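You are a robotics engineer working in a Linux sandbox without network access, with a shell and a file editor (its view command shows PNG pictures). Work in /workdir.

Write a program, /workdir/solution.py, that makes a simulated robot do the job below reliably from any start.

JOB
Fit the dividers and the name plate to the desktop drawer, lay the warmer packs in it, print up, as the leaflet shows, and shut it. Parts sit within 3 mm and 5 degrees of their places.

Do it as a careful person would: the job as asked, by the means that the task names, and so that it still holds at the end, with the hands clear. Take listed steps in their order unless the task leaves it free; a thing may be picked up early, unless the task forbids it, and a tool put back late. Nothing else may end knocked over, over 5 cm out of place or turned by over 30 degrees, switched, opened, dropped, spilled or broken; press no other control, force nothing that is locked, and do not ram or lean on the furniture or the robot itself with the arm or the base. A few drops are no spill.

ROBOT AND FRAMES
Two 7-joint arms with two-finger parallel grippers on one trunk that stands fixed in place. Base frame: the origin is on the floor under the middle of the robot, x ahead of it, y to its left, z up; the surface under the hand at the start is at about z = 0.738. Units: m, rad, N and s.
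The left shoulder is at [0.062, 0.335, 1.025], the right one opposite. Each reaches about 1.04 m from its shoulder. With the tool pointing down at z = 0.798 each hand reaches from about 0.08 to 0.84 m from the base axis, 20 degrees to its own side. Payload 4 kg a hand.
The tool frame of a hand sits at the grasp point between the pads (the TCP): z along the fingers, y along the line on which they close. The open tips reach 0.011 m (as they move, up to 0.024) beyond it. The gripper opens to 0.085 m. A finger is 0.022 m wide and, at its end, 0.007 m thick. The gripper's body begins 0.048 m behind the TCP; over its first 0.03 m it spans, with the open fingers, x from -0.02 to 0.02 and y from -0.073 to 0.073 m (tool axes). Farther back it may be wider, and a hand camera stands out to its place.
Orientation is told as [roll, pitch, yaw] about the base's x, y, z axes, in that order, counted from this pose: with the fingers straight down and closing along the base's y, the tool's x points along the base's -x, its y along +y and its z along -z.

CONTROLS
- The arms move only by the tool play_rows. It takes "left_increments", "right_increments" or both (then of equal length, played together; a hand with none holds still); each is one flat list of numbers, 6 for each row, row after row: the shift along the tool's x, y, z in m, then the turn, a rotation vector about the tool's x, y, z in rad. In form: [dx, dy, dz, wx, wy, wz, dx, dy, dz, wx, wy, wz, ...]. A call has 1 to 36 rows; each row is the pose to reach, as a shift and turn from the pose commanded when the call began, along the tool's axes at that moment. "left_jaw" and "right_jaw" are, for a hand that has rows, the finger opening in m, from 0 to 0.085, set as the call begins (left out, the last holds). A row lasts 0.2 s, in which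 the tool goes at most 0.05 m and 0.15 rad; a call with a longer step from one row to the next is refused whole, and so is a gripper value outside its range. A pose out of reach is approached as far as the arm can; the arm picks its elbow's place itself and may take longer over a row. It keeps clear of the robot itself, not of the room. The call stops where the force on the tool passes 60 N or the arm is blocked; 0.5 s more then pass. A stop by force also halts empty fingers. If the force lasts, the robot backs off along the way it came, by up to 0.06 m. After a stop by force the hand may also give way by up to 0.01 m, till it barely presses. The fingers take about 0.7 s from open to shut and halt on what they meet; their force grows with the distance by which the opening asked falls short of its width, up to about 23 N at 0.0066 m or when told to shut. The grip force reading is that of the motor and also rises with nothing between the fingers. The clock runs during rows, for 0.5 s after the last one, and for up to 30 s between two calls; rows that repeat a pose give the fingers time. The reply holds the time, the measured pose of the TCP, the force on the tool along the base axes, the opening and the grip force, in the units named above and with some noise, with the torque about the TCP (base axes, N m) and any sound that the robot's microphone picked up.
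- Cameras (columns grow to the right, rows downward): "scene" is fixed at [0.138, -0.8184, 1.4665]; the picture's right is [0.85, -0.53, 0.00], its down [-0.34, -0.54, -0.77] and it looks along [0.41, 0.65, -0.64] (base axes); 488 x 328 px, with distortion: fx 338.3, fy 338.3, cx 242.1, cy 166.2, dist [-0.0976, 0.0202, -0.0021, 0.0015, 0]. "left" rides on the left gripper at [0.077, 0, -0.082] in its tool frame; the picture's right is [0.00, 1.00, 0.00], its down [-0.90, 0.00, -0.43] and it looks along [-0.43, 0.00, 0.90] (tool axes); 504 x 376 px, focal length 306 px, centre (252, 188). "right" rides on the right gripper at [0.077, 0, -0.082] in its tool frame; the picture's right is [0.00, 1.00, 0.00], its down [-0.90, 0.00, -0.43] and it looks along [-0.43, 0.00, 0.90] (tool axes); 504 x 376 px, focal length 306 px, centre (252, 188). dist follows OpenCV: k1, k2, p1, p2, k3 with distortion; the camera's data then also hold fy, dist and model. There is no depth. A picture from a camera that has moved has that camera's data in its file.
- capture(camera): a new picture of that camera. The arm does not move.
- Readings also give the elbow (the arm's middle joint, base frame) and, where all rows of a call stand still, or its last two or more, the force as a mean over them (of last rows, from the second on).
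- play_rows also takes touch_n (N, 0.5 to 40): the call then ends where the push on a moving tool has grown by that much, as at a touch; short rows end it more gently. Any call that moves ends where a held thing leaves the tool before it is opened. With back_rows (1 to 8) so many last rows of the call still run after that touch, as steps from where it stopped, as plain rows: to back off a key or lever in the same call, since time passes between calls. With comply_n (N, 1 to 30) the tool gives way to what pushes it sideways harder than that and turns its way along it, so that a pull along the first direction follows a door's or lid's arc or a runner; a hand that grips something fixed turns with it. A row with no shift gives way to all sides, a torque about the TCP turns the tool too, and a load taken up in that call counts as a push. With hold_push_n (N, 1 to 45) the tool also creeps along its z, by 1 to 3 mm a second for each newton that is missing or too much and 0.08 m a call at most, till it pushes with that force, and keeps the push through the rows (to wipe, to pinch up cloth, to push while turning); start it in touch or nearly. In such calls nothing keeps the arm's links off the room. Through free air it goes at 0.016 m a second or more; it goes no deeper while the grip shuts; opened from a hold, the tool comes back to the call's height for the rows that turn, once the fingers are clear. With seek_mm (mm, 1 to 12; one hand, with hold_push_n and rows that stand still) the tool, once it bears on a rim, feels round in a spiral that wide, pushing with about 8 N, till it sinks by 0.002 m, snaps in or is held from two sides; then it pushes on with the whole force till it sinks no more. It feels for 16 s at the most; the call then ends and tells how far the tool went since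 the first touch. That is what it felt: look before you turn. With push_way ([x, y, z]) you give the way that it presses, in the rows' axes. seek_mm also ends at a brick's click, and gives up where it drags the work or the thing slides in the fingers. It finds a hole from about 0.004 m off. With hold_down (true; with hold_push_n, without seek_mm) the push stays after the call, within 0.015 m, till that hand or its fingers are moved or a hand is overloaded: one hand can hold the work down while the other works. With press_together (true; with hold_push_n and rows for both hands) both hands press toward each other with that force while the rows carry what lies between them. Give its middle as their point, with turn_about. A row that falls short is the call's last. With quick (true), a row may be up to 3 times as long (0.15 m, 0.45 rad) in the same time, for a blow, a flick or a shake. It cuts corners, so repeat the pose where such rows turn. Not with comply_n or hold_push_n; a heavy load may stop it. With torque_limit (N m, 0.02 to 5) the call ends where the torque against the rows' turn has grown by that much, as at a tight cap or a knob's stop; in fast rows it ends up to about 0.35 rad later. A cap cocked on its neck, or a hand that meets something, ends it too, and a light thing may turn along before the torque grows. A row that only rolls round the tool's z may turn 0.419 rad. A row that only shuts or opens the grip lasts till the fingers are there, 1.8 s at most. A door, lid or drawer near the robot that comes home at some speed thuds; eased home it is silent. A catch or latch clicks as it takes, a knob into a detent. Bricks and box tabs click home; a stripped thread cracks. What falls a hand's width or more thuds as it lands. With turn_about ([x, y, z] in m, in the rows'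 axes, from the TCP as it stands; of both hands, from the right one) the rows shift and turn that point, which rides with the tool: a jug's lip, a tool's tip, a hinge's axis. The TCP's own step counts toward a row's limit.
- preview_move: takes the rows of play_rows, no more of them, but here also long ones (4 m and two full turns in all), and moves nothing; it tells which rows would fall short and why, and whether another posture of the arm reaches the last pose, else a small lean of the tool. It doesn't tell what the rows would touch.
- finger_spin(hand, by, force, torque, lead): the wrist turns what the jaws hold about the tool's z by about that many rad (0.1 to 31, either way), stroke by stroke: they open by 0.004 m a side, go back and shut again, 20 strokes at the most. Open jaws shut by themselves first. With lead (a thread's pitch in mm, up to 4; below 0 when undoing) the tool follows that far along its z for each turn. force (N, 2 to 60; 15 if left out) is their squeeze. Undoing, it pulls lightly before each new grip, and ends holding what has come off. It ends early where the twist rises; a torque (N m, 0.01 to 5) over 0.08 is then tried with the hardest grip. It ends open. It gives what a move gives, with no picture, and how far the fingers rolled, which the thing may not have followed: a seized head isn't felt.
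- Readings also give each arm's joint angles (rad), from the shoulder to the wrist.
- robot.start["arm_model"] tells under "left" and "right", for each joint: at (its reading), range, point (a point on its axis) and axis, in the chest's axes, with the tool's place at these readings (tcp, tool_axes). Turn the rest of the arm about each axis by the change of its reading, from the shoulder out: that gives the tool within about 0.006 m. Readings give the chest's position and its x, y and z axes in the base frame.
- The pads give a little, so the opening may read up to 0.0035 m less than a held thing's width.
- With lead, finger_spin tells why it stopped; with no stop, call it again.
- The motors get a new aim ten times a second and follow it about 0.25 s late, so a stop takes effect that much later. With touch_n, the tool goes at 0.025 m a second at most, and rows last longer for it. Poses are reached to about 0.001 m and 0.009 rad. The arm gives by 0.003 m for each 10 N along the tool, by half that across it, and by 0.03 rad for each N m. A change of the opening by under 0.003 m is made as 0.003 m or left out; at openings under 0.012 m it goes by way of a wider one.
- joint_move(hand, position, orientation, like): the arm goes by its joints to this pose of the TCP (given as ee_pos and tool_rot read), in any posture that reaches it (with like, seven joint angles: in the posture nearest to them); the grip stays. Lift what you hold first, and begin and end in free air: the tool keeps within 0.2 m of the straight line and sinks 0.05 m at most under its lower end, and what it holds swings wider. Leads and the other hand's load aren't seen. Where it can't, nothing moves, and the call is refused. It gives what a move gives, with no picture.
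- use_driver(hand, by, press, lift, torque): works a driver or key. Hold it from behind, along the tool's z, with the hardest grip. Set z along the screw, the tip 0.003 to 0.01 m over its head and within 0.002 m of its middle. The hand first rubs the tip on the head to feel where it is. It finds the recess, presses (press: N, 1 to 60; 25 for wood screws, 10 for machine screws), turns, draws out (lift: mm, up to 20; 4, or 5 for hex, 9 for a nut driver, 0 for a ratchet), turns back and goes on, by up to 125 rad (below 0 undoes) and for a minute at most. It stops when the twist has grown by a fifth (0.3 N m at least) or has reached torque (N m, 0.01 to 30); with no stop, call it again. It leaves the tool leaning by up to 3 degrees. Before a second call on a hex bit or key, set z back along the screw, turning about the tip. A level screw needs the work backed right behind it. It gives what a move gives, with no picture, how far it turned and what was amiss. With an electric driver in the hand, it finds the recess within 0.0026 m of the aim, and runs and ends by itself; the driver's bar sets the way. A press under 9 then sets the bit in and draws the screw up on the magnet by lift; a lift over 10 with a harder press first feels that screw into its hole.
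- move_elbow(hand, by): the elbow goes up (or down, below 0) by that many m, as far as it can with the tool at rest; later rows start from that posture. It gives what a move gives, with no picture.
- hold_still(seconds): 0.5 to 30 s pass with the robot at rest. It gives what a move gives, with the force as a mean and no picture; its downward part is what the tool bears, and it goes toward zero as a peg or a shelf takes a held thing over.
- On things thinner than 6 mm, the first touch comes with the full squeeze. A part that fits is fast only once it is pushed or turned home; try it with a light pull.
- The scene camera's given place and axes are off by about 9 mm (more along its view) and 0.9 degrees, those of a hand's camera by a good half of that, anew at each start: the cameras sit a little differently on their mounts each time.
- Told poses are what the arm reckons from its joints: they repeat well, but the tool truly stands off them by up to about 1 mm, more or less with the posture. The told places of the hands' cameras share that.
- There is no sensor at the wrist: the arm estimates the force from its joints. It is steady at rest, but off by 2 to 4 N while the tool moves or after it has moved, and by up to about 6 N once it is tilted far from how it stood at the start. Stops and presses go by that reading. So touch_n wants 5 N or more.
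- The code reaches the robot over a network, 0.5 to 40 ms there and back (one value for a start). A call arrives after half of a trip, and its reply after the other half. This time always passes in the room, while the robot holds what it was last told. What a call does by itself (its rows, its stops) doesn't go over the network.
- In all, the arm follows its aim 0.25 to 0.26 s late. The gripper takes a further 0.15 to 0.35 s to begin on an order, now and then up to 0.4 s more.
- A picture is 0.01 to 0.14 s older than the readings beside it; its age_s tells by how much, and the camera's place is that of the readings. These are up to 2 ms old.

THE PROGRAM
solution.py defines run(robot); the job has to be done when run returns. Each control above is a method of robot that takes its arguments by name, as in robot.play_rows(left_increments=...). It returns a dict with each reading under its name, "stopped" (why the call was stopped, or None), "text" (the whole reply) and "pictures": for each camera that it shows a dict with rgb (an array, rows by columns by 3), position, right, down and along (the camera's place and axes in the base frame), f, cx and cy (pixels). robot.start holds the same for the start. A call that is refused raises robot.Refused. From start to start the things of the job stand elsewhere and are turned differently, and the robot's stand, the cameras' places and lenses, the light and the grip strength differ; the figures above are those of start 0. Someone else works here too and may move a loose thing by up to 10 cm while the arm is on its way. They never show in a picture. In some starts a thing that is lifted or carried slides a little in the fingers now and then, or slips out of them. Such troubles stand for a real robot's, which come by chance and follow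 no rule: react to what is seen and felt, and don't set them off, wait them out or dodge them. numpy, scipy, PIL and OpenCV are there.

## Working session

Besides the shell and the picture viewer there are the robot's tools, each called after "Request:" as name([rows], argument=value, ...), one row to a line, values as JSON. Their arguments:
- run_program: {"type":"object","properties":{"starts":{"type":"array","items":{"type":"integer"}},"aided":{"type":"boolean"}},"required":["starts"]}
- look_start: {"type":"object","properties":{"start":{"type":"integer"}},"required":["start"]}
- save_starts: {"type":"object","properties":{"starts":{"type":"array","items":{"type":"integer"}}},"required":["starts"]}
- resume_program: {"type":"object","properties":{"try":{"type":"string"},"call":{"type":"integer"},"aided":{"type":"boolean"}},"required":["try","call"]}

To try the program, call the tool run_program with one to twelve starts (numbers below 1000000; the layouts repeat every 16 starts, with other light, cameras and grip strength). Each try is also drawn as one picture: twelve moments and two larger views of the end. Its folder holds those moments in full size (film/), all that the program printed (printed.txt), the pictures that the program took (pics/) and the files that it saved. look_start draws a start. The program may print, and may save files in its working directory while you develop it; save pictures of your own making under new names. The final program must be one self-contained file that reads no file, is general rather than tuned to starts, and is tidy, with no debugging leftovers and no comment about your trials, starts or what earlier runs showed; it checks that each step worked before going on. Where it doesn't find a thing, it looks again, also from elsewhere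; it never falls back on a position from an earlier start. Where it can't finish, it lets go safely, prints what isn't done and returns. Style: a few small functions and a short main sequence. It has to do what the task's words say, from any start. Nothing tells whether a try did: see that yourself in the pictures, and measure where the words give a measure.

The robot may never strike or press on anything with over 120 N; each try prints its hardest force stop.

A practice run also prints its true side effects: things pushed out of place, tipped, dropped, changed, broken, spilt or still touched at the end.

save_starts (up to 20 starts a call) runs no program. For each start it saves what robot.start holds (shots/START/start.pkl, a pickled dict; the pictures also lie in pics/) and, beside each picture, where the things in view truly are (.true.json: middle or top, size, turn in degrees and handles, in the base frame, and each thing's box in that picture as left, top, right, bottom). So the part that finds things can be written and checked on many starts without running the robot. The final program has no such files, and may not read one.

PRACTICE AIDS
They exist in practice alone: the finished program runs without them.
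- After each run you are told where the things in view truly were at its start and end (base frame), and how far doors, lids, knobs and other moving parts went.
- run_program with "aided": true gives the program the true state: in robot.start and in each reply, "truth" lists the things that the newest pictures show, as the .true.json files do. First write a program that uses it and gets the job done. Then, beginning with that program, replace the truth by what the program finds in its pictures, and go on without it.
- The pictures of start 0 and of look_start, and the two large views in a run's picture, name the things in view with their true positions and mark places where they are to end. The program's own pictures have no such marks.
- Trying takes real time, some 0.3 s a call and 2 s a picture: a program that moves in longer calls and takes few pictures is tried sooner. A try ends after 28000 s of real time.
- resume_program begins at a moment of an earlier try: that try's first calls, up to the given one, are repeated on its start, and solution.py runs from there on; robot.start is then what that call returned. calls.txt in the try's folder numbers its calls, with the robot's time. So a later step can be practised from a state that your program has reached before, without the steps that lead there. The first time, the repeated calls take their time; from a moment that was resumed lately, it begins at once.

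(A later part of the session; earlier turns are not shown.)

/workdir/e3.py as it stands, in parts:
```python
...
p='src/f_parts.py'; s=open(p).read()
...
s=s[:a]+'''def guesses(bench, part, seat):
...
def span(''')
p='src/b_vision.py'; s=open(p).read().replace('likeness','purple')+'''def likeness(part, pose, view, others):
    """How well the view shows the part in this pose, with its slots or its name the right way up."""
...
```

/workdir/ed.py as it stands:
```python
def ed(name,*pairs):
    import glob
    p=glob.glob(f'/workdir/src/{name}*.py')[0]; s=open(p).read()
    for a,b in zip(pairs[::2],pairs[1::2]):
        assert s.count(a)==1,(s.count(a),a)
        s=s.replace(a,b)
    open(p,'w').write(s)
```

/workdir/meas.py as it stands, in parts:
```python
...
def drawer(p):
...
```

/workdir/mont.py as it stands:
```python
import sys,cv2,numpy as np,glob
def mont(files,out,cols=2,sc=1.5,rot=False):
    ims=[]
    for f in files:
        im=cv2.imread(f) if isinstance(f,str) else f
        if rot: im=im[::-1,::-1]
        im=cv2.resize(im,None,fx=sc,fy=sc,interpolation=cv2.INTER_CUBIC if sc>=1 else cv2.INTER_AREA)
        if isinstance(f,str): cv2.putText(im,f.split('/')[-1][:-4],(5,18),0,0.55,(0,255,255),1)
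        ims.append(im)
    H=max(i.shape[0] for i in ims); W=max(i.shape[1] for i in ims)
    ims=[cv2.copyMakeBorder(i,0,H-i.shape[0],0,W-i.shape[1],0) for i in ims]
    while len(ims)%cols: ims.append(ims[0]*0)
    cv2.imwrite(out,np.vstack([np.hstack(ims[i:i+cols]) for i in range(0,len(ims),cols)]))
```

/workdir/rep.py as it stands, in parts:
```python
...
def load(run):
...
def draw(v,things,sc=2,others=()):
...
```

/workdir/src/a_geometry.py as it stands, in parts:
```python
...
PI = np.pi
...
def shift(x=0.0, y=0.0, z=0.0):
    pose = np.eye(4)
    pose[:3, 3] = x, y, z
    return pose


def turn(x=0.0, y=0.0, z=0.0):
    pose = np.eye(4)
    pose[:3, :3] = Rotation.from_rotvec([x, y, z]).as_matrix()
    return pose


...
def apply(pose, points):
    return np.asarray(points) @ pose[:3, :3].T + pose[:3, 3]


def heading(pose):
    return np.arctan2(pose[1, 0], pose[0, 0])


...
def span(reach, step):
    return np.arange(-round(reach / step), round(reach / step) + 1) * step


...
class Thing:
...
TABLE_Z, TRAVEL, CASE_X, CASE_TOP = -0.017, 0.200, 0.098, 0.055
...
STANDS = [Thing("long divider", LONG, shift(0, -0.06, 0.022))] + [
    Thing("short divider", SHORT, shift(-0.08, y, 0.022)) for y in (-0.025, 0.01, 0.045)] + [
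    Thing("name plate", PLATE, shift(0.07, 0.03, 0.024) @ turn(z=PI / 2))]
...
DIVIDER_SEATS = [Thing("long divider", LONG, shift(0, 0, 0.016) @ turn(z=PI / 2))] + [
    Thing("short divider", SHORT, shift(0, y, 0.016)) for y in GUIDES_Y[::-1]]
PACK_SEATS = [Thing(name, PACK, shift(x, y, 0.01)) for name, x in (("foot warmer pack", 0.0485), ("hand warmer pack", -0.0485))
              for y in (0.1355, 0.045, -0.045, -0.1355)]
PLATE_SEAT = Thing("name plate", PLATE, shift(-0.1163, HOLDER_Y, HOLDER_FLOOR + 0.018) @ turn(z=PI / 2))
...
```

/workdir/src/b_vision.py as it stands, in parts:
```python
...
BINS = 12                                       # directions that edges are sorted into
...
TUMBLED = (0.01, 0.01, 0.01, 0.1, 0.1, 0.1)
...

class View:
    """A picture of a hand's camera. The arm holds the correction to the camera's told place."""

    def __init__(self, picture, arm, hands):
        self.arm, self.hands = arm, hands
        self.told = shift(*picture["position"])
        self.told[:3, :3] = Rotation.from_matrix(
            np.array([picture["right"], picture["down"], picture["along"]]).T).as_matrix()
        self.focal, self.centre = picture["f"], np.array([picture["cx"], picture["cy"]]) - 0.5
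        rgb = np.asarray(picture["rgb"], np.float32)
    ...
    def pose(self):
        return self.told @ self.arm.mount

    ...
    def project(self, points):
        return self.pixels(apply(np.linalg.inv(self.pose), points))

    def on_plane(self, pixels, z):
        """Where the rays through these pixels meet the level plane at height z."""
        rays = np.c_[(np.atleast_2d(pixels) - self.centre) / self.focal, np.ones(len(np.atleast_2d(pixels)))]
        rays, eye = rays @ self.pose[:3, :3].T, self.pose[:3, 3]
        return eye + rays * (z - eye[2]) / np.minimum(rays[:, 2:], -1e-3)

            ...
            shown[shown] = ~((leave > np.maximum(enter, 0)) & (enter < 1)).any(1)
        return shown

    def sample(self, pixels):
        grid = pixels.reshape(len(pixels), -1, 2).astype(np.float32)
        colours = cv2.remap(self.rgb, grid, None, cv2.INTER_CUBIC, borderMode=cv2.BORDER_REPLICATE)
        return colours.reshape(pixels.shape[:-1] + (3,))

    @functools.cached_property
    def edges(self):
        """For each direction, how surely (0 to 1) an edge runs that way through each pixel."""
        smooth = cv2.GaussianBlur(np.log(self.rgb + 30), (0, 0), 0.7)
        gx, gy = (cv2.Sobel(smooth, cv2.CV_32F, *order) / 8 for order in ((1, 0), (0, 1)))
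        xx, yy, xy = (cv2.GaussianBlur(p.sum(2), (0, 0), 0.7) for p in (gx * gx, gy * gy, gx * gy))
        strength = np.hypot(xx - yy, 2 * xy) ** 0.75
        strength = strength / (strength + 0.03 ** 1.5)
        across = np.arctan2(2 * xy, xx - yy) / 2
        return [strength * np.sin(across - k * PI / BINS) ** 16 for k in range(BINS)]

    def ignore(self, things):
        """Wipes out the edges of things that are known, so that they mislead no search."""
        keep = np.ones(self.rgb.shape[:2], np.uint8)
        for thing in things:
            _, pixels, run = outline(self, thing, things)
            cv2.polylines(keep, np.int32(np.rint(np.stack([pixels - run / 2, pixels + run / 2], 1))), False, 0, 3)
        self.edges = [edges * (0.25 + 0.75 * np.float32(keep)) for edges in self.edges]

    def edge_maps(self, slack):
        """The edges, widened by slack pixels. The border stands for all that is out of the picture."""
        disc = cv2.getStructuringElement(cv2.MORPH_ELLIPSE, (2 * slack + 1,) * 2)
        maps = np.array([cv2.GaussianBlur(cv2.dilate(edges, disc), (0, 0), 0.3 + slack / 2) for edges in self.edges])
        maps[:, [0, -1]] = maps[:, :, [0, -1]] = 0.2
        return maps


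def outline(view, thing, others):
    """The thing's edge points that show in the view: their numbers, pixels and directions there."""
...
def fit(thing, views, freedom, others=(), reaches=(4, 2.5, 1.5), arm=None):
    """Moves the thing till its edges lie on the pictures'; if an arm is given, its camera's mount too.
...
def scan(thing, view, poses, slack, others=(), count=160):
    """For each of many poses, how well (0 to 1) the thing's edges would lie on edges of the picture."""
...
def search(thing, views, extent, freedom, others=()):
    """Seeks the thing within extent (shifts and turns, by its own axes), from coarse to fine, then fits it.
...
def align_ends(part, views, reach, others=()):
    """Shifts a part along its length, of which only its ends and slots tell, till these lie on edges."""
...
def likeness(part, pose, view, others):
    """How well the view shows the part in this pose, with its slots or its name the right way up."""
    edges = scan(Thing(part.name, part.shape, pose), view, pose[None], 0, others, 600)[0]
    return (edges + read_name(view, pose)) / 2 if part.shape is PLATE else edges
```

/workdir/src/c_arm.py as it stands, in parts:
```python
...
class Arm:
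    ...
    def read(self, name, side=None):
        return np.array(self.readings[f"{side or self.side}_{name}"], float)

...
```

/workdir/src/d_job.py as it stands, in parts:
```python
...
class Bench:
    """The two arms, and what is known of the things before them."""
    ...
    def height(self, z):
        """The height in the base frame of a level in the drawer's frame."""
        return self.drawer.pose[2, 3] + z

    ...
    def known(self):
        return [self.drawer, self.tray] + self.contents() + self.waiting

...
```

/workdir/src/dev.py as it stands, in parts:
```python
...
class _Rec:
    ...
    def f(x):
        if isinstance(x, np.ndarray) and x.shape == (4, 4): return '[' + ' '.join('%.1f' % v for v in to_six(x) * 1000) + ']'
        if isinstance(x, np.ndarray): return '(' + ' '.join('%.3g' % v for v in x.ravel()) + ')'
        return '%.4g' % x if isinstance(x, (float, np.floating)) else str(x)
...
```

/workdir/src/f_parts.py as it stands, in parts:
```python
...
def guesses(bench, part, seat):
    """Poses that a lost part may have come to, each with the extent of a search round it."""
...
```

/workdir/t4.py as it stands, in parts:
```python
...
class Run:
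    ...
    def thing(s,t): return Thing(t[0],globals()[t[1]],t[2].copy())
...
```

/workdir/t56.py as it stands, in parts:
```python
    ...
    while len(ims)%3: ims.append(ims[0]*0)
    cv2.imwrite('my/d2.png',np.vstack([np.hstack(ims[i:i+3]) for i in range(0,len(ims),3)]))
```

Request:
run_program(starts=[1,6,9,11,13,14], aided=true)

```text
start 1: the program ran to its end; ended at 394 s after 218 calls; force stops 0; side effects: none; picture: runs/028_start1/film.png
truly, at the start (base frame, m): long divider middle [0.7, 0.279, 0.758], turned -6.0 degrees; short divider middle [0.624, 0.322, 0.758], turned -6.0 degrees; short divider middle [0.627, 0.356, 0.758], turned -6.0 degrees; short divider middle [0.631, 0.391, 0.758], turned -6.0 degrees; name plate middle [0.779, 0.362, 0.76], turned -96.0 degrees; foot warmer pack middle [0.442, -0.261, 0.752], turned -96.0 degrees; foot warmer pack middle [0.52, -0.362, 0.752], turned -97.0 degrees; foot warmer pack middle [0.611, -0.375, 0.752], turned 84.0 degrees; foot warmer pack middle [0.715, -0.302, 0.752], turned -95.0 degrees; hand warmer pack middle [0.429, -0.348, 0.752], turned -103.0 degrees; hand warmer pack middle [0.533, -0.275, 0.752], turned 79.0 degrees; hand warmer pack middle [0.624, -0.288, 0.752], turned -102.0 degrees; hand warmer pack middle [0.702, -0.389, 0.752], turned -101.0 degrees; desktop drawer middle [0.545, 0.007, 0.763], slid to 0.1899 (shut 0.0, open 0.2); warmer tray middle [0.572, -0.325, 0.741], turned -99.0 degrees
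truly, at the end (base frame, m): long divider middle [0.57, 0.004, 0.769], turned -98.0 degrees; short divider middle [0.583, 0.093, 0.769], turned -8.0 degrees; short divider middle [0.581, 0.105, 0.787], turned -14.0 degrees; short divider middle [0.595, 0.17, 0.784], turned -8.0 degrees; name plate middle [0.534, 0.064, 0.754], turned -112.0 degrees; foot warmer pack middle [0.442, -0.261, 0.752], turned -96.0 degrees; foot warmer pack middle [0.52, -0.362, 0.752], turned -97.0 degrees; foot warmer pack middle [0.611, -0.375, 0.752], turned 84.0 degrees; foot warmer pack middle [0.715, -0.302, 0.752], turned -95.0 degrees; hand warmer pack middle [0.429, -0.348, 0.752], turned -103.0 degrees; hand warmer pack middle [0.533, -0.275, 0.752], turned 79.0 degrees; hand warmer pack middle [0.624, -0.288, 0.752], turned -102.0 degrees; hand warmer pack middle [0.702, -0.389, 0.752], turned -101.0 degrees; desktop drawer middle [0.535, 0.009, 0.763], slid to 0.2 (shut 0.0, open 0.2); warmer tray middle [0.572, -0.325, 0.741], turned -99.0 degrees; desktop drawer unit middle [0.773, -0.026, 0.772], turned -99.0 degrees
truly, parts that move: desktop drawer slides from 0 (shut) to 200 (open) mm: 189.9 at the start, 189.9 to 200 on the way, 200 at the end

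start 6: the program ran to its end; ended at 344 s after 209 calls; force stops 0; side effects: none; picture: runs/028_start6/film.png
truly, at the start (base frame, m): long divider middle [0.61, 0.303, 0.76], turned -6.0 degrees; short divider middle [0.534, 0.347, 0.76], turned -6.0 degrees; short divider middle [0.538, 0.381, 0.76], turned -6.0 degrees; short divider middle [0.542, 0.416, 0.76], turned -6.0 degrees; name plate middle [0.689, 0.385, 0.762], turned -96.0 degrees; foot warmer pack middle [0.432, -0.317, 0.754], turned -85.0 degrees; foot warmer pack middle [0.527, -0.402, 0.754], turned -86.0 degrees; foot warmer pack middle [0.619, -0.399, 0.754], turned 95.0 degrees; foot warmer pack middle [0.708, -0.308, 0.754], turned -84.0 degrees; hand warmer pack middle [0.435, -0.405, 0.754], turned -92.0 degrees; hand warmer pack middle [0.524, -0.314, 0.754], turned 90.0 degrees; hand warmer pack middle [0.616, -0.311, 0.754], turned -91.0 degrees; hand warmer pack middle [0.711, -0.396, 0.754], turned -90.0 degrees; desktop drawer middle [0.51, -0.002, 0.765], slid to 0.1795 (shut 0.0, open 0.2); warmer tray middle [0.571, -0.357, 0.743], turned -88.0 degrees; desktop drawer unit middle [0.73, -0.004, 0.774], turned -91.0 degrees
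truly, at the end (base frame, m): long divider middle [0.525, -0.003, 0.771], turned -91.0 degrees; short divider middle [0.528, 0.335, 0.758], turned -1.0 degrees; short divider middle [0.542, 0.381, 0.76], turned -6.0 degrees; short divider middle [0.531, 0.142, 0.788], turned -10.0 degrees; name plate middle [0.587, 0.099, 0.764], turned -158.0 degrees; foot warmer pack middle [0.432, -0.317, 0.754], turned -85.0 degrees; foot warmer pack middle [0.527, -0.402, 0.754], turned -86.0 degrees; foot warmer pack middle [0.708, -0.308, 0.754], turned -84.0 degrees; hand warmer pack middle [0.435, -0.405, 0.754], turned -92.0 degrees; hand warmer pack middle [0.524, -0.314, 0.754], turned 90.0 degrees; desktop drawer middle [0.489, -0.002, 0.765], slid to 0.1998 (shut 0.0, open 0.2); desktop drawer unit middle [0.73, -0.004, 0.774], turned -91.0 degrees; warmer tray middle [0.571, -0.357, 0.743], turned -88.0 degrees; divider tray middle [0.616, 0.364, 0.747], turned -96.0 degrees
truly, parts that move: desktop drawer slides from 0 (shut) to 200 (open) mm: 179.5 at the start, 179.2 to 200 on the way, 199.8 at the end

start 9: the program ran to its end; ended at 333 s after 211 calls; force stops 0; side effects: none; picture: runs/028_start9/film.png
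truly, at the start (base frame, m): long divider middle [0.678, 0.258, 0.754], turned -8.0 degrees; short divider middle [0.603, 0.303, 0.754], turned -8.0 degrees; short divider middle [0.608, 0.338, 0.754], turned -8.0 degrees; short divider middle [0.612, 0.373, 0.754], turned -8.0 degrees; name plate middle [0.759, 0.338, 0.756], turned -98.0 degrees; foot warmer pack middle [0.414, -0.236, 0.748], turned -98.0 degrees; foot warmer pack middle [0.487, -0.34, 0.748], turned -99.0 degrees; foot warmer pack middle [0.577, -0.358, 0.748], turned 82.0 degrees; foot warmer pack middle [0.789, -0.298, 0.742], turned 167.0 degrees; hand warmer pack middle [0.397, -0.322, 0.748], turned -105.0 degrees; hand warmer pack middle [0.504, -0.254, 0.748], turned 77.0 degrees; hand warmer pack middle [0.594, -0.272, 0.748], turned -104.0 degrees; hand warmer pack middle [0.794, -0.436, 0.742], turned 6.0 degrees; desktop drawer middle [0.522, 0.02, 0.76], slid to 0.1908 (shut 0.0, open 0.2); warmer tray middle [0.541, -0.306, 0.737], turned -101.0 degrees
truly, at the end (base frame, m): long divider middle [0.68, 0.258, 0.754], turned -8.0 degrees; short divider middle [0.603, 0.304, 0.754], turned -8.0 degrees; short divider middle [0.585, 0.216, 0.734], turned -10.0 degrees; short divider middle [0.616, 0.396, 0.749], turned -1.0 degrees; name plate middle [0.618, 0.128, 0.751], turned -164.0 degrees; foot warmer pack middle [0.414, -0.236, 0.748], turned -98.0 degrees; foot warmer pack middle [0.487, -0.34, 0.748], turned -99.0 degrees; foot warmer pack middle [0.577, -0.358, 0.748], turned 82.0 degrees; foot warmer pack middle [0.789, -0.298, 0.742], turned 167.0 degrees; hand warmer pack middle [0.397, -0.322, 0.748], turned -105.0 degrees; hand warmer pack middle [0.504, -0.254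, 0.748], turned 77.0 degrees; hand warmer pack middle [0.594, -0.272, 0.748], turned -104.0 degrees; hand warmer pack middle [0.794, -0.436, 0.742], turned 6.0 degrees; desktop drawer middle [0.513, 0.021, 0.76], slid to 0.2 (shut 0.0, open 0.2); divider tray middle [0.686, 0.318, 0.741], turned -98.0 degrees; desktop drawer unit middle [0.751, -0.02, 0.768], turned -100.0 degrees
truly, parts that move: desktop drawer slides from 0 (shut) to 200 (open) mm: 190.8 at the start, 190.8 to 200 on the way, 200 at the end

start 11: the program ran to its end; ended at 345 s after 213 calls; force stops 0; side effects: none; picture: runs/028_start11/film.png
truly, at the start (base frame, m): long divider middle [0.623, 0.322, 0.765], turned -14.0 degrees; short divider middle [0.555, 0.376, 0.765], turned -14.0 degrees; short divider middle [0.563, 0.41, 0.765], turned -14.0 degrees; short divider middle [0.572, 0.444, 0.765], turned -14.0 degrees; foot warmer pack middle [0.389, -0.215, 0.759], turned -93.0 degrees; foot warmer pack middle [0.472, -0.312, 0.759], turned -94.0 degrees; foot warmer pack middle [0.564, -0.321, 0.759], turned 87.0 degrees; foot warmer pack middle [0.664, -0.243, 0.759], turned -92.0 degrees; hand warmer pack middle [0.381, -0.303, 0.759], turned -100.0 degrees; hand warmer pack middle [0.481, -0.225, 0.759], turned 82.0 degrees; hand warmer pack middle [0.573, -0.234, 0.759], turned -99.0 degrees; hand warmer pack middle [0.752, -0.356, 0.756], turned -139.0 degrees; warmer tray middle [0.522, -0.273, 0.748], turned -96.0 degrees; desktop drawer middle [0.507, 0.062, 0.771], slid to 0.1783 (shut 0.0, open 0.2); desktop drawer unit middle [0.724, 0.031, 0.779], turned -98.0 degrees
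truly, at the end (base frame, m): long divider middle [0.525, 0.164, 0.785], turned -73.0 degrees; short divider middle [0.552, 0.378, 0.763], turned -4.0 degrees; short divider middle [0.523, 0.095, 0.784], turned -6.0 degrees; short divider middle [0.568, 0.445, 0.765], turned -14.0 degrees; name plate middle [0.521, -0.026, 0.762], turned 24.0 degrees; foot warmer pack middle [0.389, -0.215, 0.759], turned -93.0 degrees; foot warmer pack middle [0.472, -0.312, 0.759], turned -94.0 degrees; foot warmer pack middle [0.564, -0.321, 0.759], turned 87.0 degrees; foot warmer pack middle [0.664, -0.243, 0.759], turned -92.0 degrees; hand warmer pack middle [0.381, -0.303, 0.759], turned -100.0 degrees; hand warmer pack middle [0.481, -0.225, 0.759], turned 82.0 degrees; hand warmer pack middle [0.573, -0.234, 0.759], turned -99.0 degrees; hand warmer pack middle [0.752, -0.356, 0.756], turned -139.0 degrees; desktop drawer middle [0.485, 0.065, 0.771], slid to 0.2 (shut 0.0, open 0.2); desktop drawer unit middle [0.724, 0.031, 0.779], turned -98.0 degrees; warmer tray middle [0.522, -0.273, 0.748], turned -96.0 degrees
truly, parts that move: desktop drawer slides from 0 (shut) to 200 (open) mm: 178.3 at the start, 178.3 to 200 on the way, 200 at the end

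start 13: the program ran to its end; ended at 324 s after 200 calls; force stops 0; side effects: none; picture: runs/028_start13/film.png
truly, at the start (base frame, m): long divider middle [0.636, 0.312, 0.762], turned 8.0 degrees; short divider middle [0.552, 0.336, 0.762], turned 8.0 degrees; short divider middle [0.548, 0.37, 0.762], turned 8.0 degrees; short divider middle [0.543, 0.405, 0.762], turned 8.0 degrees; name plate middle [0.694, 0.41, 0.764], turned -82.0 degrees; foot warmer pack middle [0.454, -0.263, 0.756], turned -88.0 degrees; foot warmer pack middle [0.544, -0.352, 0.756], turned -89.0 degrees; foot warmer pack middle [0.636, -0.354, 0.756], turned 92.0 degrees; foot warmer pack middle [0.73, -0.268, 0.756], turned -87.0 degrees; hand warmer pack middle [0.452, -0.351, 0.756], turned -95.0 degrees; hand warmer pack middle [0.546, -0.264, 0.756], turned 87.0 degrees; hand warmer pack middle [0.638, -0.266, 0.756], turned -94.0 degrees; hand warmer pack middle [0.728, -0.356, 0.756], turned -93.0 degrees; warmer tray middle [0.591, -0.309, 0.745], turned -91.0 degrees; desktop drawer middle [0.524, 0.01, 0.768], slid to 0.1849 (shut 0.0, open 0.2)
truly, at the end (base frame, m): long divider middle [0.545, 0.01, 0.773], turned -91.0 degrees; short divider middle [0.547, 0.1, 0.773], turned -1.0 degrees; short divider middle [0.569, 0.245, 0.742], turned 5.0 degrees; short divider middle [0.544, 0.404, 0.762], turned 8.0 degrees; name plate middle [0.564, 0.155, 0.775], turned 98.0 degrees; foot warmer pack middle [0.454, -0.263, 0.756], turned -88.0 degrees; foot warmer pack middle [0.544, -0.352, 0.756], turned -89.0 degrees; foot warmer pack middle [0.636, -0.354, 0.756], turned 92.0 degrees; hand warmer pack middle [0.452, -0.351, 0.756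], turned -95.0 degrees; hand warmer pack middle [0.546, -0.264, 0.756], turned 87.0 degrees; hand warmer pack middle [0.728, -0.356, 0.756], turned -93.0 degrees; desktop drawer middle [0.509, 0.01, 0.768], slid to 0.2 (shut 0.0, open 0.2); divider tray middle [0.628, 0.371, 0.749], turned -82.0 degrees; desktop drawer unit middle [0.75, 0.006, 0.776], turned -91.0 degrees; warmer tray middle [0.591, -0.309, 0.745], turned -91.0 degrees
truly, parts that move: desktop drawer slides from 0 (shut) to 200 (open) mm: 184.9 at the start, 184.9 to 200 on the way, 200 at the end

start 14: the program ran to its end; ended at 333 s after 205 calls; force stops 0; side effects: none; picture: runs/028_start14/film.png
truly, at the start (base frame, m): long divider middle [0.565, 0.299, 0.757], turned -1.0 degrees; short divider middle [0.486, 0.337, 0.757], turned -1.0 degrees; short divider middle [0.487, 0.372, 0.757], turned -1.0 degrees; short divider middle [0.487, 0.407, 0.757], turned -1.0 degrees; name plate middle [0.637, 0.388, 0.759], turned -91.0 degrees; foot warmer pack middle [0.491, -0.3, 0.751], turned -81.0 degrees; foot warmer pack middle [0.592, -0.378, 0.751], turned -82.0 degrees; foot warmer pack middle [0.683, -0.368, 0.751], turned 99.0 degrees; foot warmer pack middle [0.766, -0.271, 0.751], turned -80.0 degrees; hand warmer pack middle [0.5, -0.387, 0.751], turned -88.0 degrees; hand warmer pack middle [0.583, -0.29, 0.751], turned 94.0 degrees; hand warmer pack middle [0.674, -0.281, 0.751], turned -87.0 degrees; hand warmer pack middle [0.775, -0.359, 0.751], turned -86.0 degrees; warmer tray middle [0.633, -0.329, 0.74], turned -84.0 degrees; desktop drawer middle [0.502, 0.001, 0.763], slid to 0.1957 (shut 0.0, open 0.2); divider tray middle [0.566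, 0.359, 0.744], turned -91.0 degrees
truly, at the end (base frame, m): long divider middle [0.532, 0.006, 0.768], turned -82.0 degrees; short divider middle [0.494, 0.226, 0.737], turned 17.0 degrees; short divider middle [0.487, 0.371, 0.757], turned -1.0 degrees; short divider middle [0.492, 0.458, 0.746], turned -18.0 degrees; name plate middle [0.551, 0.134, 0.754], turned -3.0 degrees; foot warmer pack middle [0.491, -0.3, 0.751], turned -81.0 degrees; foot warmer pack middle [0.592, -0.378, 0.751], turned -82.0 degrees; foot warmer pack middle [0.683, -0.368, 0.751], turned 99.0 degrees; foot warmer pack middle [0.766, -0.271, 0.751], turned -80.0 degrees; hand warmer pack middle [0.5, -0.387, 0.751], turned -88.0 degrees; hand warmer pack middle [0.583, -0.29, 0.751], turned 94.0 degrees; hand warmer pack middle [0.674, -0.281, 0.751], turned -87.0 degrees; hand warmer pack middle [0.775, -0.359, 0.751], turned -86.0 degrees; desktop drawer middle [0.497, 0.0, 0.763], slid to 0.2 (shut 0.0, open 0.2); desktop drawer unit middle [0.736, 0.035, 0.771], turned -82.0 degrees; divider tray middle [0.566, 0.359, 0.744], turned -91.0 degrees
truly, parts that move: desktop drawer slides from 0 (shut) to 200 (open) mm: 195.7 at the start, 195.7 to 200 on the way, 200 at the end
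```

```bash
cd /workdir && grep -h "TROUBLE\|CRASH\|RETRY" runs/028*/notes.txt; cat > t57.py <<'E'
from t31 import *
import rep,functools
NOTES=[]
rep.note=lambda *a:NOTES.append(a)
SEATS=DIVIDER_SEATS + PACK_SEATS + [PLATE_SEAT]
def dec(x, old=None):
    if isinstance(x, list): return [dec(v) for v in x]
    if isinstance(x, dict):
        for k, v in x.items(): setattr(old, k, dec(v, getattr(old, k, None)))
        return old
    if isinstance(x, tuple): return SEATS[x[1]] if x[0] == 'seat' else np.array(x[1]) if x[0] == 'np' else Thing(x[1], globals()[x[2]], dec(x[3]))
    return x
def snaps(r): return [eval(l) for l in open(f'runs/{r}/snaps.txt')]
def allcases(pre=('027','028')): return [(r,s[0]) for r in sorted(os.listdir('runs')) if r[:3] in pre for s in snaps(r) if s[1]=='case']
def case(c):
    log,arms,V=load(c[0]); b=Bench.__new__(Bench); b.left,b.right=arms['left'],arms['right']
    dec([s for s in snaps(c[0]) if s[0]==c[1]][0][3],b)
    S=[v for v in V if 'survey' in v.stack and v.call<=c[1]][-6:]; part=b.loose
    old=[t['centre'] for v in S[:3] for t in v.truth if t['name']==part.name]
    T=[t for v in S[3:] for t in v.truth if t['name']==part.name]; st=b.tray.pose@STANDS[-1-len(b.waiting)].pose
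    T=max(T,key=lambda t:np.linalg.norm(np.subtract(old,t['centre']),axis=1).min()+0.015*(np.linalg.norm(t['centre']-st[:3,3])<0.015))
    return b,part,S[:3],S[3:],[v for v in V if v.call>c[1]][:3],T
E
python - <<'E'
from t57 import *
ims=[]
for c in allcases():
    b,part,E,S,C,T=case(c); k=int(np.argmin([np.linalg.norm(v.project(np.array(T['centre']))-v.centre) for v in S])); v,e=S[k],E[k]
    px=np.stack(np.meshgrid(*map(np.arange,v.size)),-1)
    old=e.sample(e.project(v.on_plane(px.reshape(-1,2),b.height(0))).reshape(px.shape))
    new,old=(cv2.GaussianBlur(np.log(abs(x)+30),(0,0),1) for x in (v.rgb,old)); new-=np.median(new-old,(0,1)); K=np.ones((3,3))
    ch=np.maximum(new-cv2.dilate(old,K),cv2.erode(old,K)-new).max(2)
    x,y=np.clip(v.project(np.array(T['centre'])).astype(int)-[62,90],0,[504-125,376-180])
    ims.append(np.hstack([draw(v,[],1)[y:y+180,x:x+125],np.repeat(np.clip(ch[y:y+180,x:x+125]*2550,0,255).astype(np.uint8)[...,None],3,2)])); cv2.putText(ims[-1],str(len(ims)-1),(3,14),0,.5,(0,0,255))
while len(ims)%6: ims.append(ims[0]*0)
cv2.imwrite('my/d2.png',np.vstack([np.hstack(ims[i:i+6]) for i in range(0,len(ims),6)]))
E
```

```text
75 RETRY fit_part the long divider does not sit in its place
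96 TROUBLE it slipped out of the fingers
60 TROUBLE it slipped out of the fingers
```

View /workdir/my/d2.png

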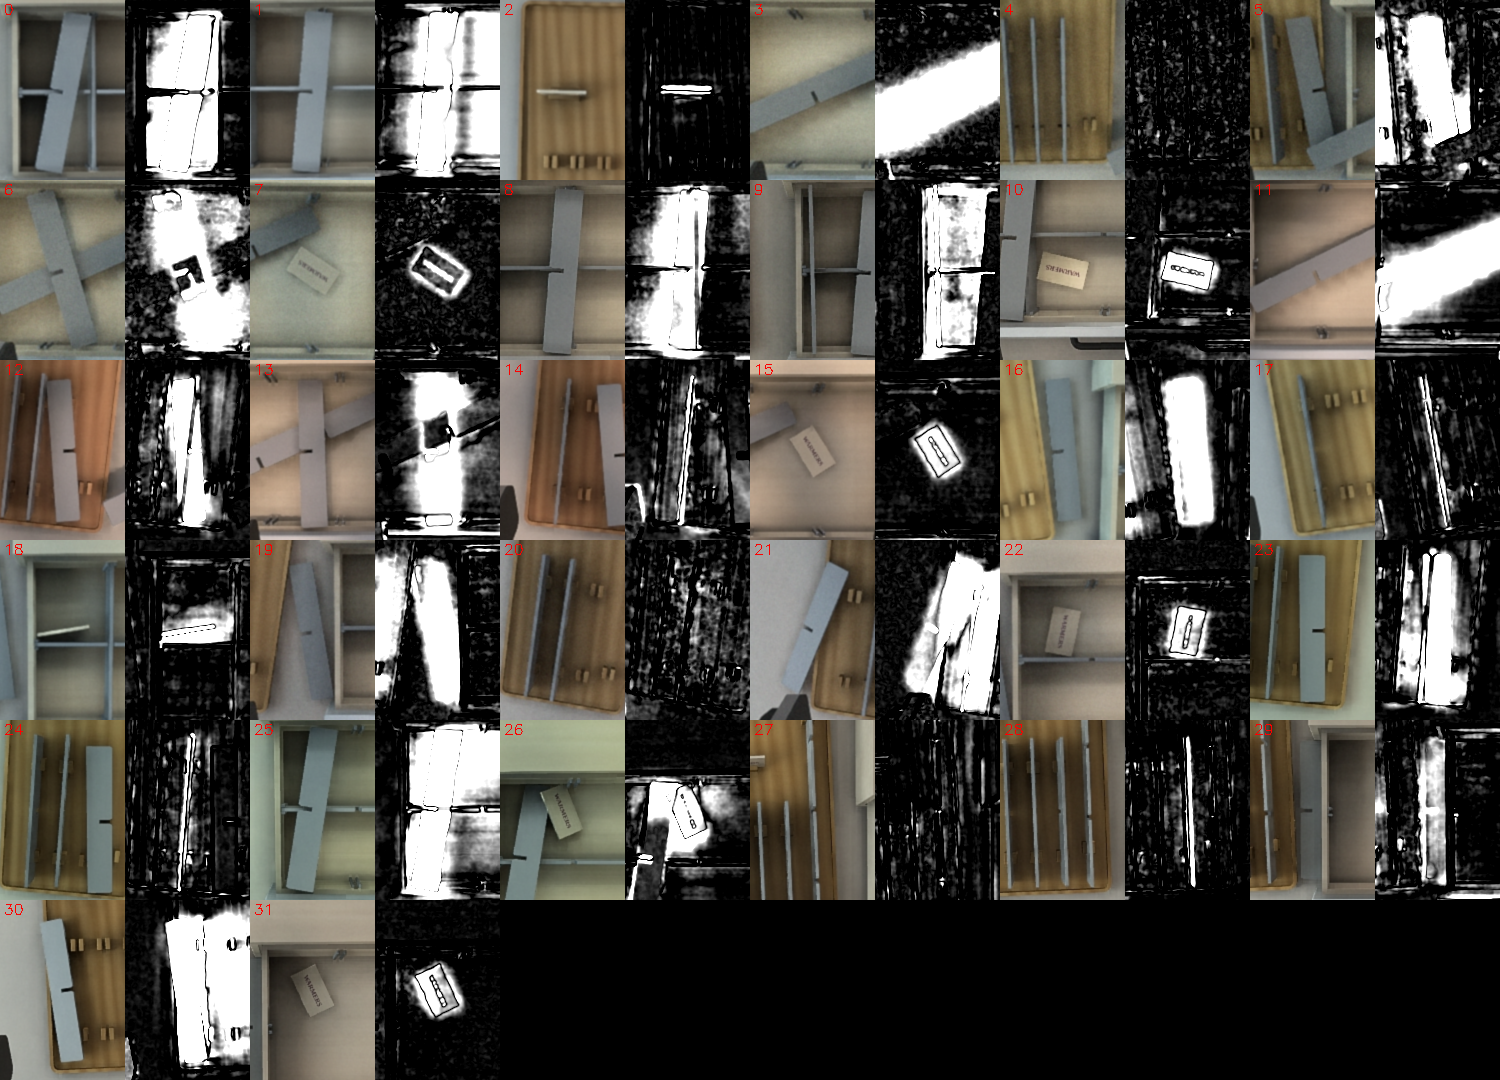

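```bash
cd /workdir && python - <<'E'
from ed import ed
import re
s=open('src/b_vision.py').read()
a=s.index('    @functools.cached_property\n    def edges'); b=s.index('    def edge_maps')
s=s[:a]+'''    @functools.cached_property
    def edges(self):
        return find_edges(np.log(self.rgb + 30))

    def keep_changes(self, earlier, z, spared):
        """Wipes out the edges that an earlier view from the same place had too, but for those of one thing."""
        pixels = np.stack(np.meshgrid(*map(np.arange, self.size)), -1)
        old = np.log(abs(earlier.sample(earlier.project(self.on_plane(pixels.reshape(-1, 2), z)).reshape(pixels.shape))) + 30)
        new = np.log(self.rgb + 30)
        fresh = np.minimum(self.edges, find_edges(new - old))
        new, old = (cv2.GaussianBlur(light, (0, 0), 1) for light in (new - np.median(new - old, (0, 1)), old))
        change = np.maximum(new - cv2.dilate(old, None), cv2.erode(old, None) - new).max(2)
        fresh *= np.clip(cv2.dilate(cv2.blur(change, (3, 3)), np.ones((7, 7))) / 0.06 - 0.5, 0, 1)
        hull = cv2.convexHull(np.int32(self.project(apply(spared.pose, spared.shape.points))))
        self.edges = np.where(cv2.dilate(cv2.fillConvexPoly(0 * change, hull, 1), np.ones((7, 7))), self.edges, fresh)

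'''+s[b:]
s=s.replace('''class View:
''','''def find_edges(light):
    """For each direction, how surely (0 to 1) an edge runs that way through each pixel."""
    smooth = cv2.GaussianBlur(light, (0, 0), 0.7)
    gx, gy = (cv2.Sobel(smooth, cv2.CV_32F, *order) / 8 for order in ((1, 0), (0, 1)))
    xx, yy, xy = (cv2.GaussianBlur(p.sum(2), (0, 0), 0.7) for p in (gx * gx, gy * gy, gx * gy))
    strength = np.hypot(xx - yy, 2 * xy) ** 0.75
    across = np.arctan2(2 * xy, xx - yy) / 2
    return np.array([strength / (strength + 0.03 ** 1.5) * np.sin(across - k * PI / BINS) ** 16 for k in range(BINS)])


class View:
''')
open('src/b_vision.py','w').write(s)
E
cat > t58.py <<'E'
from t57 import *
def errs(pose,T):
    e=-apply(np.linalg.inv(pose),T['centre'])*1000; return np.r_[e,(np.degrees(heading(pose))-T['yaw']+90)%180-90,np.degrees(np.arccos(np.clip(pose[2,2],-1,1)))-T['tilt']]
def one(ic):
    i,c=ic; bench,part,E,views,C,T=case(c); seat=(DIVIDER_SEATS+[PLATE_SEAT])[4-len(bench.waiting)]
    stand=Thing('',part.shape,bench.tray.pose@STANDS[-1-len(bench.waiting)].pose); known=bench.known(); finds=[]; t0=time.time()
    for v,e in zip(views,E): v.keep_changes(e,bench.height(0),stand)
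    for pose, extent in guesses(bench, part, seat):
        found = Thing(part.name, part.shape, pose)
        search(found, views, extent, np.sign(extent) * TUMBLED)
        align_ends(found, views, 0.03, known)
        share = fit(found, views, TUMBLED, known, (2.5, 1.5))
        n=[len(outline(v,found,known)[0])/len(part.shape.points) for v in views]
        finds.append(dict(share=share,pose=found.pose,n=n,like=[scan(found,v,found.pose[None],0,known,600)[0] for v in views],err=errs(found.pose,T),low=apply(found.pose, part.shape.points)[:, 2].min()-bench.height(TABLE_Z)))
    m=lambda f:f['share']+np.dot(f['like'],f['n'])/(sum(f['n'])+1e-9)-(f['low']<-.004)
    F=sorted(finds,key=m)[::-1]; nx=[f for f in F if np.linalg.norm(f['err'][:3])>10]
    print(i,part.name[:5],T['tilt'],'%.0fs'%(time.time()-t0),'%.2f %.2f'%(m(F[0]),F[0]['share']),F[0]['err'].round(1),'bad %.2f'%m(nx[0]),''.join('#' if np.linalg.norm(f['err'][:3])<4 else '+' if np.linalg.norm(f['err'][:3])<12 else '.' for f in finds),flush=True)
    return c,finds
if __name__=='__main__': pickle.dump(Pool(2).map(one,list(enumerate(allcases())),1),open('my/finds.pkl','wb'))
E
time OMP_NUM_THREADS=1 python t58.py | sort -n
```

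```text
0 short 90 13s 1.67 0.95 [-1.5  1.5  0.  -0.6 -0.9] bad 0.98 ...#...##......#...#+......
1 short 90 13s 1.58 0.96 [-1.8  1.4 -0.2  0.   1.1] bad 0.82 ...#...##......+...........
2 name  8 10s 1.64 0.87 [0.4 1.1 1.6 0.1 1.7] bad 1.09 #........+.....+...........
3 long  93 18s 1.42 0.91 [-0.5 -0.3 -0.1  0.3 -2. ] bad 0.90 ...#...#+#...#.............
4 short 0 13s 1.72 0.96 [-1.4 -0.5  2.2 -0.1  1.1] bad 1.31 #..#.....+.................
5 short 77 14s 1.40 0.82 [-0.9 -1.7  0.5  0.5  0.2] bad 0.81 ...#++#..#..+..............
6 short 97 14s 1.42 0.94 [ 0.1  0.4 -0.2 -0.2 -5.2] bad 0.80 ...#...###...##............
7 name  90 10s 0.90 0.60 [ 435.9 -162.5 -119.7   35.6  -75. ] bad 0.90 ...........................
8 short 90 14s 1.62 0.95 [ 0.1 -0.3 -0.1 -0.5 -0.7] bad 1.07 ...#...##.....+#....+......
9 short 0 14s 1.68 0.96 [ 0.4  0.2 -0.1  0.3  0.3] bad 1.11 ...#.....#.....+...........
10 name  90 14s 1.70 0.98 [ 0.6 -1.1  0.1 -0.3 -0.3] bad 1.19 ...............+..##.+..##.
11 long  93 17s 1.45 0.87 [90.6 -2.   0.8  0.  -2.4] bad 1.45 ...........................
12 short 90 14s 1.71 0.96 [-0.8 -0.7 -0.5  0.3 -2.9] bad 0.81 #..#.##..#.+...............
13 short 95 14s 1.51 0.89 [-0.   0.9 -0.3  0.6 -0.3] bad 1.42 ...#...##....+.....++......
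14 short 6 12s 1.79 0.99 [-1.4 -0.1 -0.  -0.3  0.9] bad 1.21 #..#.....#.....#...........
15 name  90 9s 0.93 0.55 [459.1 -90.9 -49.9  53.6 -83.4] bad 0.93 ...........................
16 short 90 15s 1.56 0.96 [ 0.4 -1.7  0.6  0.3  1.3] bad 0.92 ...###...#.......+.........
17 short 6 11s 1.73 0.98 [ 0.9  0.9 -0.8 -0.4  5.2] bad 1.18 #..#.....#.....+...........
18 name  180 14s 1.66 0.95 [  -0.3   -0.4   -1.6    0.3 -179.6] bad 1.61 ...#.....#.........+.......
19 short 90 14s 1.39 0.91 [-1.3  2.2 -1.2  0.1 -2. ] bad 0.89 ...###+..###...............
20 short 0 12s 1.69 0.94 [-0.9  0.7  0.2 -0.   0.4] bad 1.29 #..#.....#..+..#...........
21 short 78 11s 1.42 0.81 [-0.7  1.4  1.9  0.7  0.3] bad 0.99 ....###.........##+........
22 name  90 13s 1.62 0.95 [-0.7 -0.   0.6  0.4  1.3] bad 0.98 ...#.+#.....#..............
23 short 90 13s 1.82 0.97 [ 0.  -0.3  0.5  0.4 -1.5] bad 1.39 ...#.##..#.....#...........
24 short 6 11s 1.85 0.99 [ 0.2  0.8 -0.6 -0.1  0.6] bad 1.37 #..#.....+.....#...........
25 short 88 14s 1.66 0.97 [ 0.9  0.  -1.1 -0.2 -0.5] bad 1.16 ...#..++#..................
26 name  116 13s 1.25 0.74 [  0.8   5.9   0.8   0.6 -28.7] bad 1.01 ........................++.
27 long  0 16s 1.73 0.94 [0.4 0.8 0.2 0.3 0. ] bad 1.14 #..#.....+.................
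28 short 6 14s 1.78 0.97 [-0.1  1.2 -0.2  0.4  0. ] bad 1.38 #..#.....#.....+...........
29 short 90 14s 1.53 0.93 [ 0.8  1.  -0.5  0.2  3.3] bad 1.39 ....#+...#++...+++.........
30 short 102 13s 1.55 0.84 [  0.2  -0.   -0.5  -0.6 -23.2] bad 1.06 ...#+##..#+................
31 name  90 13s 1.65 0.98 [ 1.1 -0.7 -0.5 -0.7  1.3] bad 1.10 ...#.+#..#.+#+.............
real	3m40.880s
user	7m7.696s
sys	0m1.166s
```

```bash
cd /workdir && python - <<'E'
from ed import ed
ed('b_','''    def keep_changes(self, earlier, z, spared):
        """Wipes out the edges that an earlier view from the same place had too, but for those of one thing."""''','''    def keep_changes(self, earlier, z):
        """Wipes out the edges that an earlier view from the same place had too."""''',
'''        fresh *= np.clip(cv2.dilate(cv2.blur(change, (3, 3)), np.ones((7, 7))) / 0.06 - 0.5, 0, 1)
        hull = cv2.convexHull(np.int32(self.project(apply(spared.pose, spared.shape.points))))
        self.edges = np.where(cv2.dilate(cv2.fillConvexPoly(0 * change, hull, 1), np.ones((7, 7))), self.edges, fresh)
''','''        self.edges = fresh * np.clip(cv2.dilate(cv2.blur(change, (3, 3)), np.ones((7, 7))) / 0.06 - 0.5, 0, 1)
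''')
import pickle,numpy as np
A=pickle.load(open('my/finds.pkl','rb'))
print('stand true',[round(F[0]['share'],2) for c,F in A if np.linalg.norm(F[0]['err'][:3])<4]); print('stand false',[round(F[0]['share'],2) for c,F in A if np.linalg.norm(F[0]['err'][:3])>4]); print('seat false',[round(F[1]['share'],2) for c,F in A])
E
cat > t58.py <<'E'
from t57 import *
def errs(pose,T):
    e=-apply(np.linalg.inv(pose),T['centre'])*1000; tl=np.degrees(np.arccos(np.clip(pose[2,2],-1,1))); return np.r_[e,(np.degrees(heading(pose))-T['yaw']+90)%180-90,min(tl-T['tilt'],180-tl-T['tilt'],key=abs)]
def one(ic):
    i,c=ic; bench,part,E,views,C,T=case(c); known=bench.known(); finds=[]; t0=time.time()
    for v,e in zip(views,E): v.keep_changes(e,bench.height(0))
    half=part.shape.half
    for roll,floor in itertools.product((PI/2,0),(TABLE_Z+0.003,0,0.017,0.033)):
        found = Thing(part.name, part.shape, bench.drawer.pose@shift(0.04,0.15,floor+half[1 if roll else 2])@turn(x=roll))
        search(found, views, (0.24,0,0.4,0,1.8,0) if roll else (0.24,0.4,0,0,0,1.8), np.zeros(6)); e0=errs(found.pose,T)
        search(found, views, (0.6*half[0],0.012,0.012,0.9,0.02/half[0],0.02/half[0]), TUMBLED)
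        align_ends(found, views, 0.6*half[0], known)
        share = fit(found, views, TUMBLED, known, (2.5, 1.5))
        n=[len(outline(v,found,known)[0])/len(part.shape.points) for v in views]
        finds.append(dict(share=share,pose=found.pose,n=n,e0=e0,like=[scan(found,v,found.pose[None],0,known,600)[0] for v in views],err=errs(found.pose,T),low=apply(found.pose, part.shape.points)[:, 2].min()-bench.height(TABLE_Z)))
    m=lambda f:f['share']+np.dot(f['like'],f['n'])/(sum(f['n'])+1e-9)-(f['low']<-.004)
    F=sorted(finds,key=m)[::-1]; nx=[m(f) for f in F if np.linalg.norm(f['err'][:3])>10]+[0]
    print(i,part.name[:5],T['tilt'],'%.0fs'%(time.time()-t0),'%.2f %.2f'%(m(F[0]),F[0]['share']),F[0]['err'].round(1),'bad %.2f'%nx[0],*[''.join('#' if np.linalg.norm(f[k][:3])<4 else '+' if np.linalg.norm(f[k][:3])<15 else '.' for f in finds) for k in('e0','err')],flush=True)
    return c,finds
if __name__=='__main__': pickle.dump(Pool(2).map(one,list(enumerate(allcases())),1),open('my/finds.pkl','wb'))
E
time OMP_NUM_THREADS=1 python t58.py | sort -n
```

```text
stand true [0.87, 0.96, 0.45, 0.99, 0.94, 0.93, 0.99, 0.94, 0.97]
stand false [0.37, 0.51, 0.44, 0.51, 0.5, 0.6, 0.49, 0.48, 0.34, 0.39, 0.5, 0.55, 0.52, 0.43, 0.46, 0.38, 0.43, 0.58, 0.54, 0.46, 0.47, 0.51, 0.6]
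seat false [0.12, 0.13, 0.0, 0.3, 0.23, 0.36, 0.26, 0.7, 0.14, 0.17, 0.0, 0.2, 0.19, 0.38, 0.07, 0.56, 0.14, 0.16, 1.0, 0.19, 0.16, 0.19, 0.0, 0.19, 0.1, 0.17, 0.0, 0.08, 0.11, 0.11, 0.12, 0.0]
0 short 90 21s 1.67 0.94 [-1.5  1.5  0.  -0.6 -0.9] bad 1.28 ...#.... ..##..#.
1 short 90 21s 1.58 0.96 [-1.8  1.4 -0.2  0.   1.1] bad 1.28 ...#.... .###..+.
2 name  8 16s 1.60 0.90 [  5.4   1.   12.8 -13.3  34.5] bad 1.60 ....#+.. +.+..+++
3 long  93 19s 1.42 0.91 [-0.5 -0.2 -0.1  0.3 -2. ] bad 1.11 ..#+.... .###....
4 short 0 15s 0.00 0.00 [-375.1 -356.6 -112.5   16.3   18.1] bad 0.00 ........ ........
5 short 77 19s 1.40 0.82 [-0.9 -1.7  0.5  0.5  0.2] bad 1.29 +#...... ##...#..
6 short 97 19s 1.43 0.94 [ 0.1  0.5 -0.2 -0.2 -5.1] bad 0.84 ..++.... .###..#.
7 name  90 13s 1.49 0.98 [ 0.7  0.5  0.4 -0.2  1.1] bad 1.22 .#...... ###+..+.
8 short 90 18s 1.61 0.95 [ 0.1 -0.3 -0.1 -0.5 -0.7] bad 1.14 ...#.... ..##.+.#
9 short 0 18s 1.68 0.96 [ 0.4  0.2 -0.1  0.3  0.3] bad 1.26 ...+..#. ...+.###
10 name  90 15s 1.70 0.98 [ 0.6 -1.1  0.1 -0.3 -0.4] bad 1.42 .#...... #+++.+..
11 long  93 17s 1.51 0.92 [ 0.1 -1.1  0.8  0.1 -1.8] bad 0.87 ..+..... ####....
12 short 90 17s 1.66 0.96 [-0.8 -0.7 -0.5  0.3 -3.3] bad 1.10 .#...... ####+#..
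13 short 95 16s 1.52 0.89 [-0.   0.9 -0.3  0.6 -0.3] bad 1.14 ..++.... .###....
14 short 6 16s 1.69 0.99 [-1.4 -0.1 -0.  -0.3  0.9] bad 1.40 .+..++.. +#+.+++.
15 name  90 14s 1.71 0.98 [ 0.4 -1.6  0.4  0.1 -2.1] bad 1.02 .#...... ###+....
16 short 90 18s 1.56 0.96 [ 0.4 -1.7  0.6  0.3  1.5] bad 0.92 #....... ##......
17 short 6 17s 1.51 0.87 [ 0.9  1.3 -0.1 -0.7  7.7] bad 1.24 .+..++.. +#+.+++.
18 name  180 14s 1.66 0.95 [-0.3 -0.4 -1.6  0.3 -0.4] bad 1.28 ..+..+.. ..+..##.
19 short 90 17s 1.39 0.90 [-1.3  2.1 -1.2  0.1 -2. ] bad 0.88 #....... ##..+...
20 short 0 12s 0.00 0.00 [-204.8  136.5   44.1   11.1    0. ] bad 0.00 ........ ........
21 short 78 14s 1.41 0.81 [-0.7  1.3  1.9  0.7  0.1] bad 1.05 ++...... ##......
22 name  90 14s 1.61 0.94 [-0.9  0.1 -0.6  0.3 -1.3] bad 1.17 +#..+... ###..#..
23 short 90 15s 1.78 0.98 [ 0.  -0.1  0.5  0.4 -2.1] bad 1.02 .#...... ###+##..
24 short 6 16s 1.71 0.99 [ 0.2  0.8 -0.6 -0.1  0.6] bad 1.34 .+..++.. +#+++#..
25 short 88 18s 1.66 0.96 [ 0.9  0.  -1.1 -0.2 -0.6] bad 1.05 ...#.... ..##....
26 name  116 15s 1.54 0.91 [ 0.8 -0.1 -1.   0.3  1.1] bad 1.13 .++..... +##.+...
27 long  0 15s 1.08 0.87 [-357.6  194.7   36.3   85.9   17.2] bad 1.08 ........ ........
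28 short 6 17s 1.48 0.82 [ 0.3  4.8 -0.8  0.4 13.3] bad 1.32 ....#+.. +++++++.
29 short 90 16s 1.49 0.91 [  0.9   8.6   3.1   0.2 -21.6] bad 1.26 #....... +.......
30 short 102 14s 1.40 0.71 [ 0.2  0.2 -0.6 -0.6  0.6] bad 1.03 +#...... ###..+..
31 name  90 15s 1.65 0.98 [ 1.1 -0.7 -0.5 -0.7  1.3] bad 1.03 +#..+... ###++#..
real	4m30.993s
user	8m45.467s
sys	0m1.165s
```

```bash
cd /workdir && cat > t59.py <<'E'
from t58 import *
def one(a):
    i,(c,finds)=a; bench,part,E,views,C,T=case(c); known=bench.known(); t0=time.time()
    m=lambda f:f['share']+np.dot(f['like'],f['n'])/(sum(f['n'])+1e-9)-(f['low']<-.004)
    part.pose=bench.tray.pose@STANDS[-1-len(bench.waiting)].pose
    s0=search(part,views,(0.02, 0.003, 0.003, 0.15, 0.05, 0.03),TUMBLED,known)
    if s0<0.8: part.pose=max(finds,key=m)['pose']
    e0=errs(part.pose,T)
    trials = [Thing(part.name, part.shape, part.pose @ shift(z=z) @ turn(x=roll)) for z in span(0.008, 0.004) for roll in (0, .3, -.3)]
    sh=[fit(t,C,TUMBLED,known,(2.5,1.5)) for t in trials]; part.pose=trials[np.argmax(sh)].pose
    align_ends(part,C,0.012,known); s=fit(part,C,TUMBLED,known,[1.5])
    L=[np.mean([likeness(part,w,v,known) for v in C]) for w in(part.pose,part.pose@turn(x=PI))]
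    print(i,part.name[:5],T['tilt'],'%.0fs'%(time.time()-t0),'stand %.2f'%s0,e0.round(1),'-> %.2f'%s,errs(part.pose,T).round(1),np.array(L))
if __name__=='__main__': Pool(2).map(one,list(enumerate(pickle.load(open('my/finds.pkl','rb')))),1)
E
time OMP_NUM_THREADS=1 python t59.py | sort -n
```

```text
1 short 90 2s stand 0.48 [-1.8  1.4 -0.2  0.   1.1] -> 0.97 [-0.9  0.9  0.1 -0.  -1.9] [0.72 0.67]
2 name  8 2s stand 0.82 [ 0.3  1.1  0.8 -0.1  1.3] -> 0.92 [-0.4  1.9 -0.4 -0.4 -0.4] [0.52 0.52]
4 short 0 2s stand 0.96 [-1.4 -0.5  2.2 -0.1  1.1] -> 0.91 [-0.3 -0.3  0.2 -0.   0.2] [0.79 0.76]
6 short 97 2s stand 0.48 [ 0.1  0.5 -0.2 -0.2 -5.1] -> 0.90 [ 0.3  0.2 -0.7 -0.3 -4.5] [0.56 0.51]
8 short 90 2s stand 0.44 [ 0.1 -0.3 -0.1 -0.5 -0.7] -> 0.96 [ 0.3 -0.   0.1 -0.6  2.7] [0.75 0.7 ]
10 name  90 2s stand 0.60 [ 0.6 -1.1  0.1 -0.3 -0.4] -> 0.98 [ 0.1 -0.6  0.2 -0.3 -2.1] [0.68 0.78]
12 short 90 2s stand 0.42 [-0.8 -0.7 -0.5  0.3 -3.3] -> 0.98 [-0.2 -0.4 -0.1  0.3 -2.8] [0.85 0.79]
14 short 6 2s stand 0.99 [-1.4 -0.1 -0.  -0.3  0.9] -> 0.95 [ 0.1  0.1  0.2 -0.2  0.2] [0.74 0.71]
16 short 90 2s stand 0.40 [ 0.4 -1.7  0.6  0.3  1.5] -> 0.95 [ 0.1 -1.8  0.6  0.4 -1.7] [0.67 0.61]
18 name  180 2s stand 0.67 [-0.3 -0.4 -1.6  0.3 -0.4] -> 0.91 [-0.6 -0.4  0.2  0.1 -1.1] [0.48 0.49]
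20 short 0 2s stand 0.92 [-0.9  0.6  0.4 -0.1  0.4] -> 0.99 [-1.4  1.  -0.   0.2  0.8] [0.8  0.76]
22 name  90 2s stand 0.39 [-0.9  0.1 -0.6  0.3 -1.3] -> 0.99 [-0.2 -1.3 -0.4  0.4  0.5] [0.77 0.7 ]
24 short 6 2s stand 0.98 [ 0.3  0.4  0.2 -0.2  0.4] -> 0.94 [-0.3  0.8 -0.  -0.1  0. ] [0.77 0.74]
26 name  116 2s stand 0.41 [ 0.8 -0.1 -1.   0.3  1.1] -> 0.97 [ 0.8 -0.8 -0.8  0.  -0.8] [0.68 0.6 ]
28 short 6 2s stand 0.97 [-0.1  1.2 -0.2  0.4  0. ] -> 0.92 [-0.4  1.1 -0.7  0.4 -0. ] [0.82 0.79]
29 short 90 2s stand 0.44 [  0.9   8.6   3.1   0.2 -21.6] -> 0.96 [  0.9   3.8   0.9  -0.  -10.9] [0.8  0.76]
31 name  90 2s stand 0.46 [ 1.1 -0.7 -0.5 -0.7  1.3] -> 0.96 [ 0.6 -1.2 -0.2 -0.4  2.4] [0.73 0.64]
real	0m34.507s
user	1m5.111s
sys	0m1.416s
```

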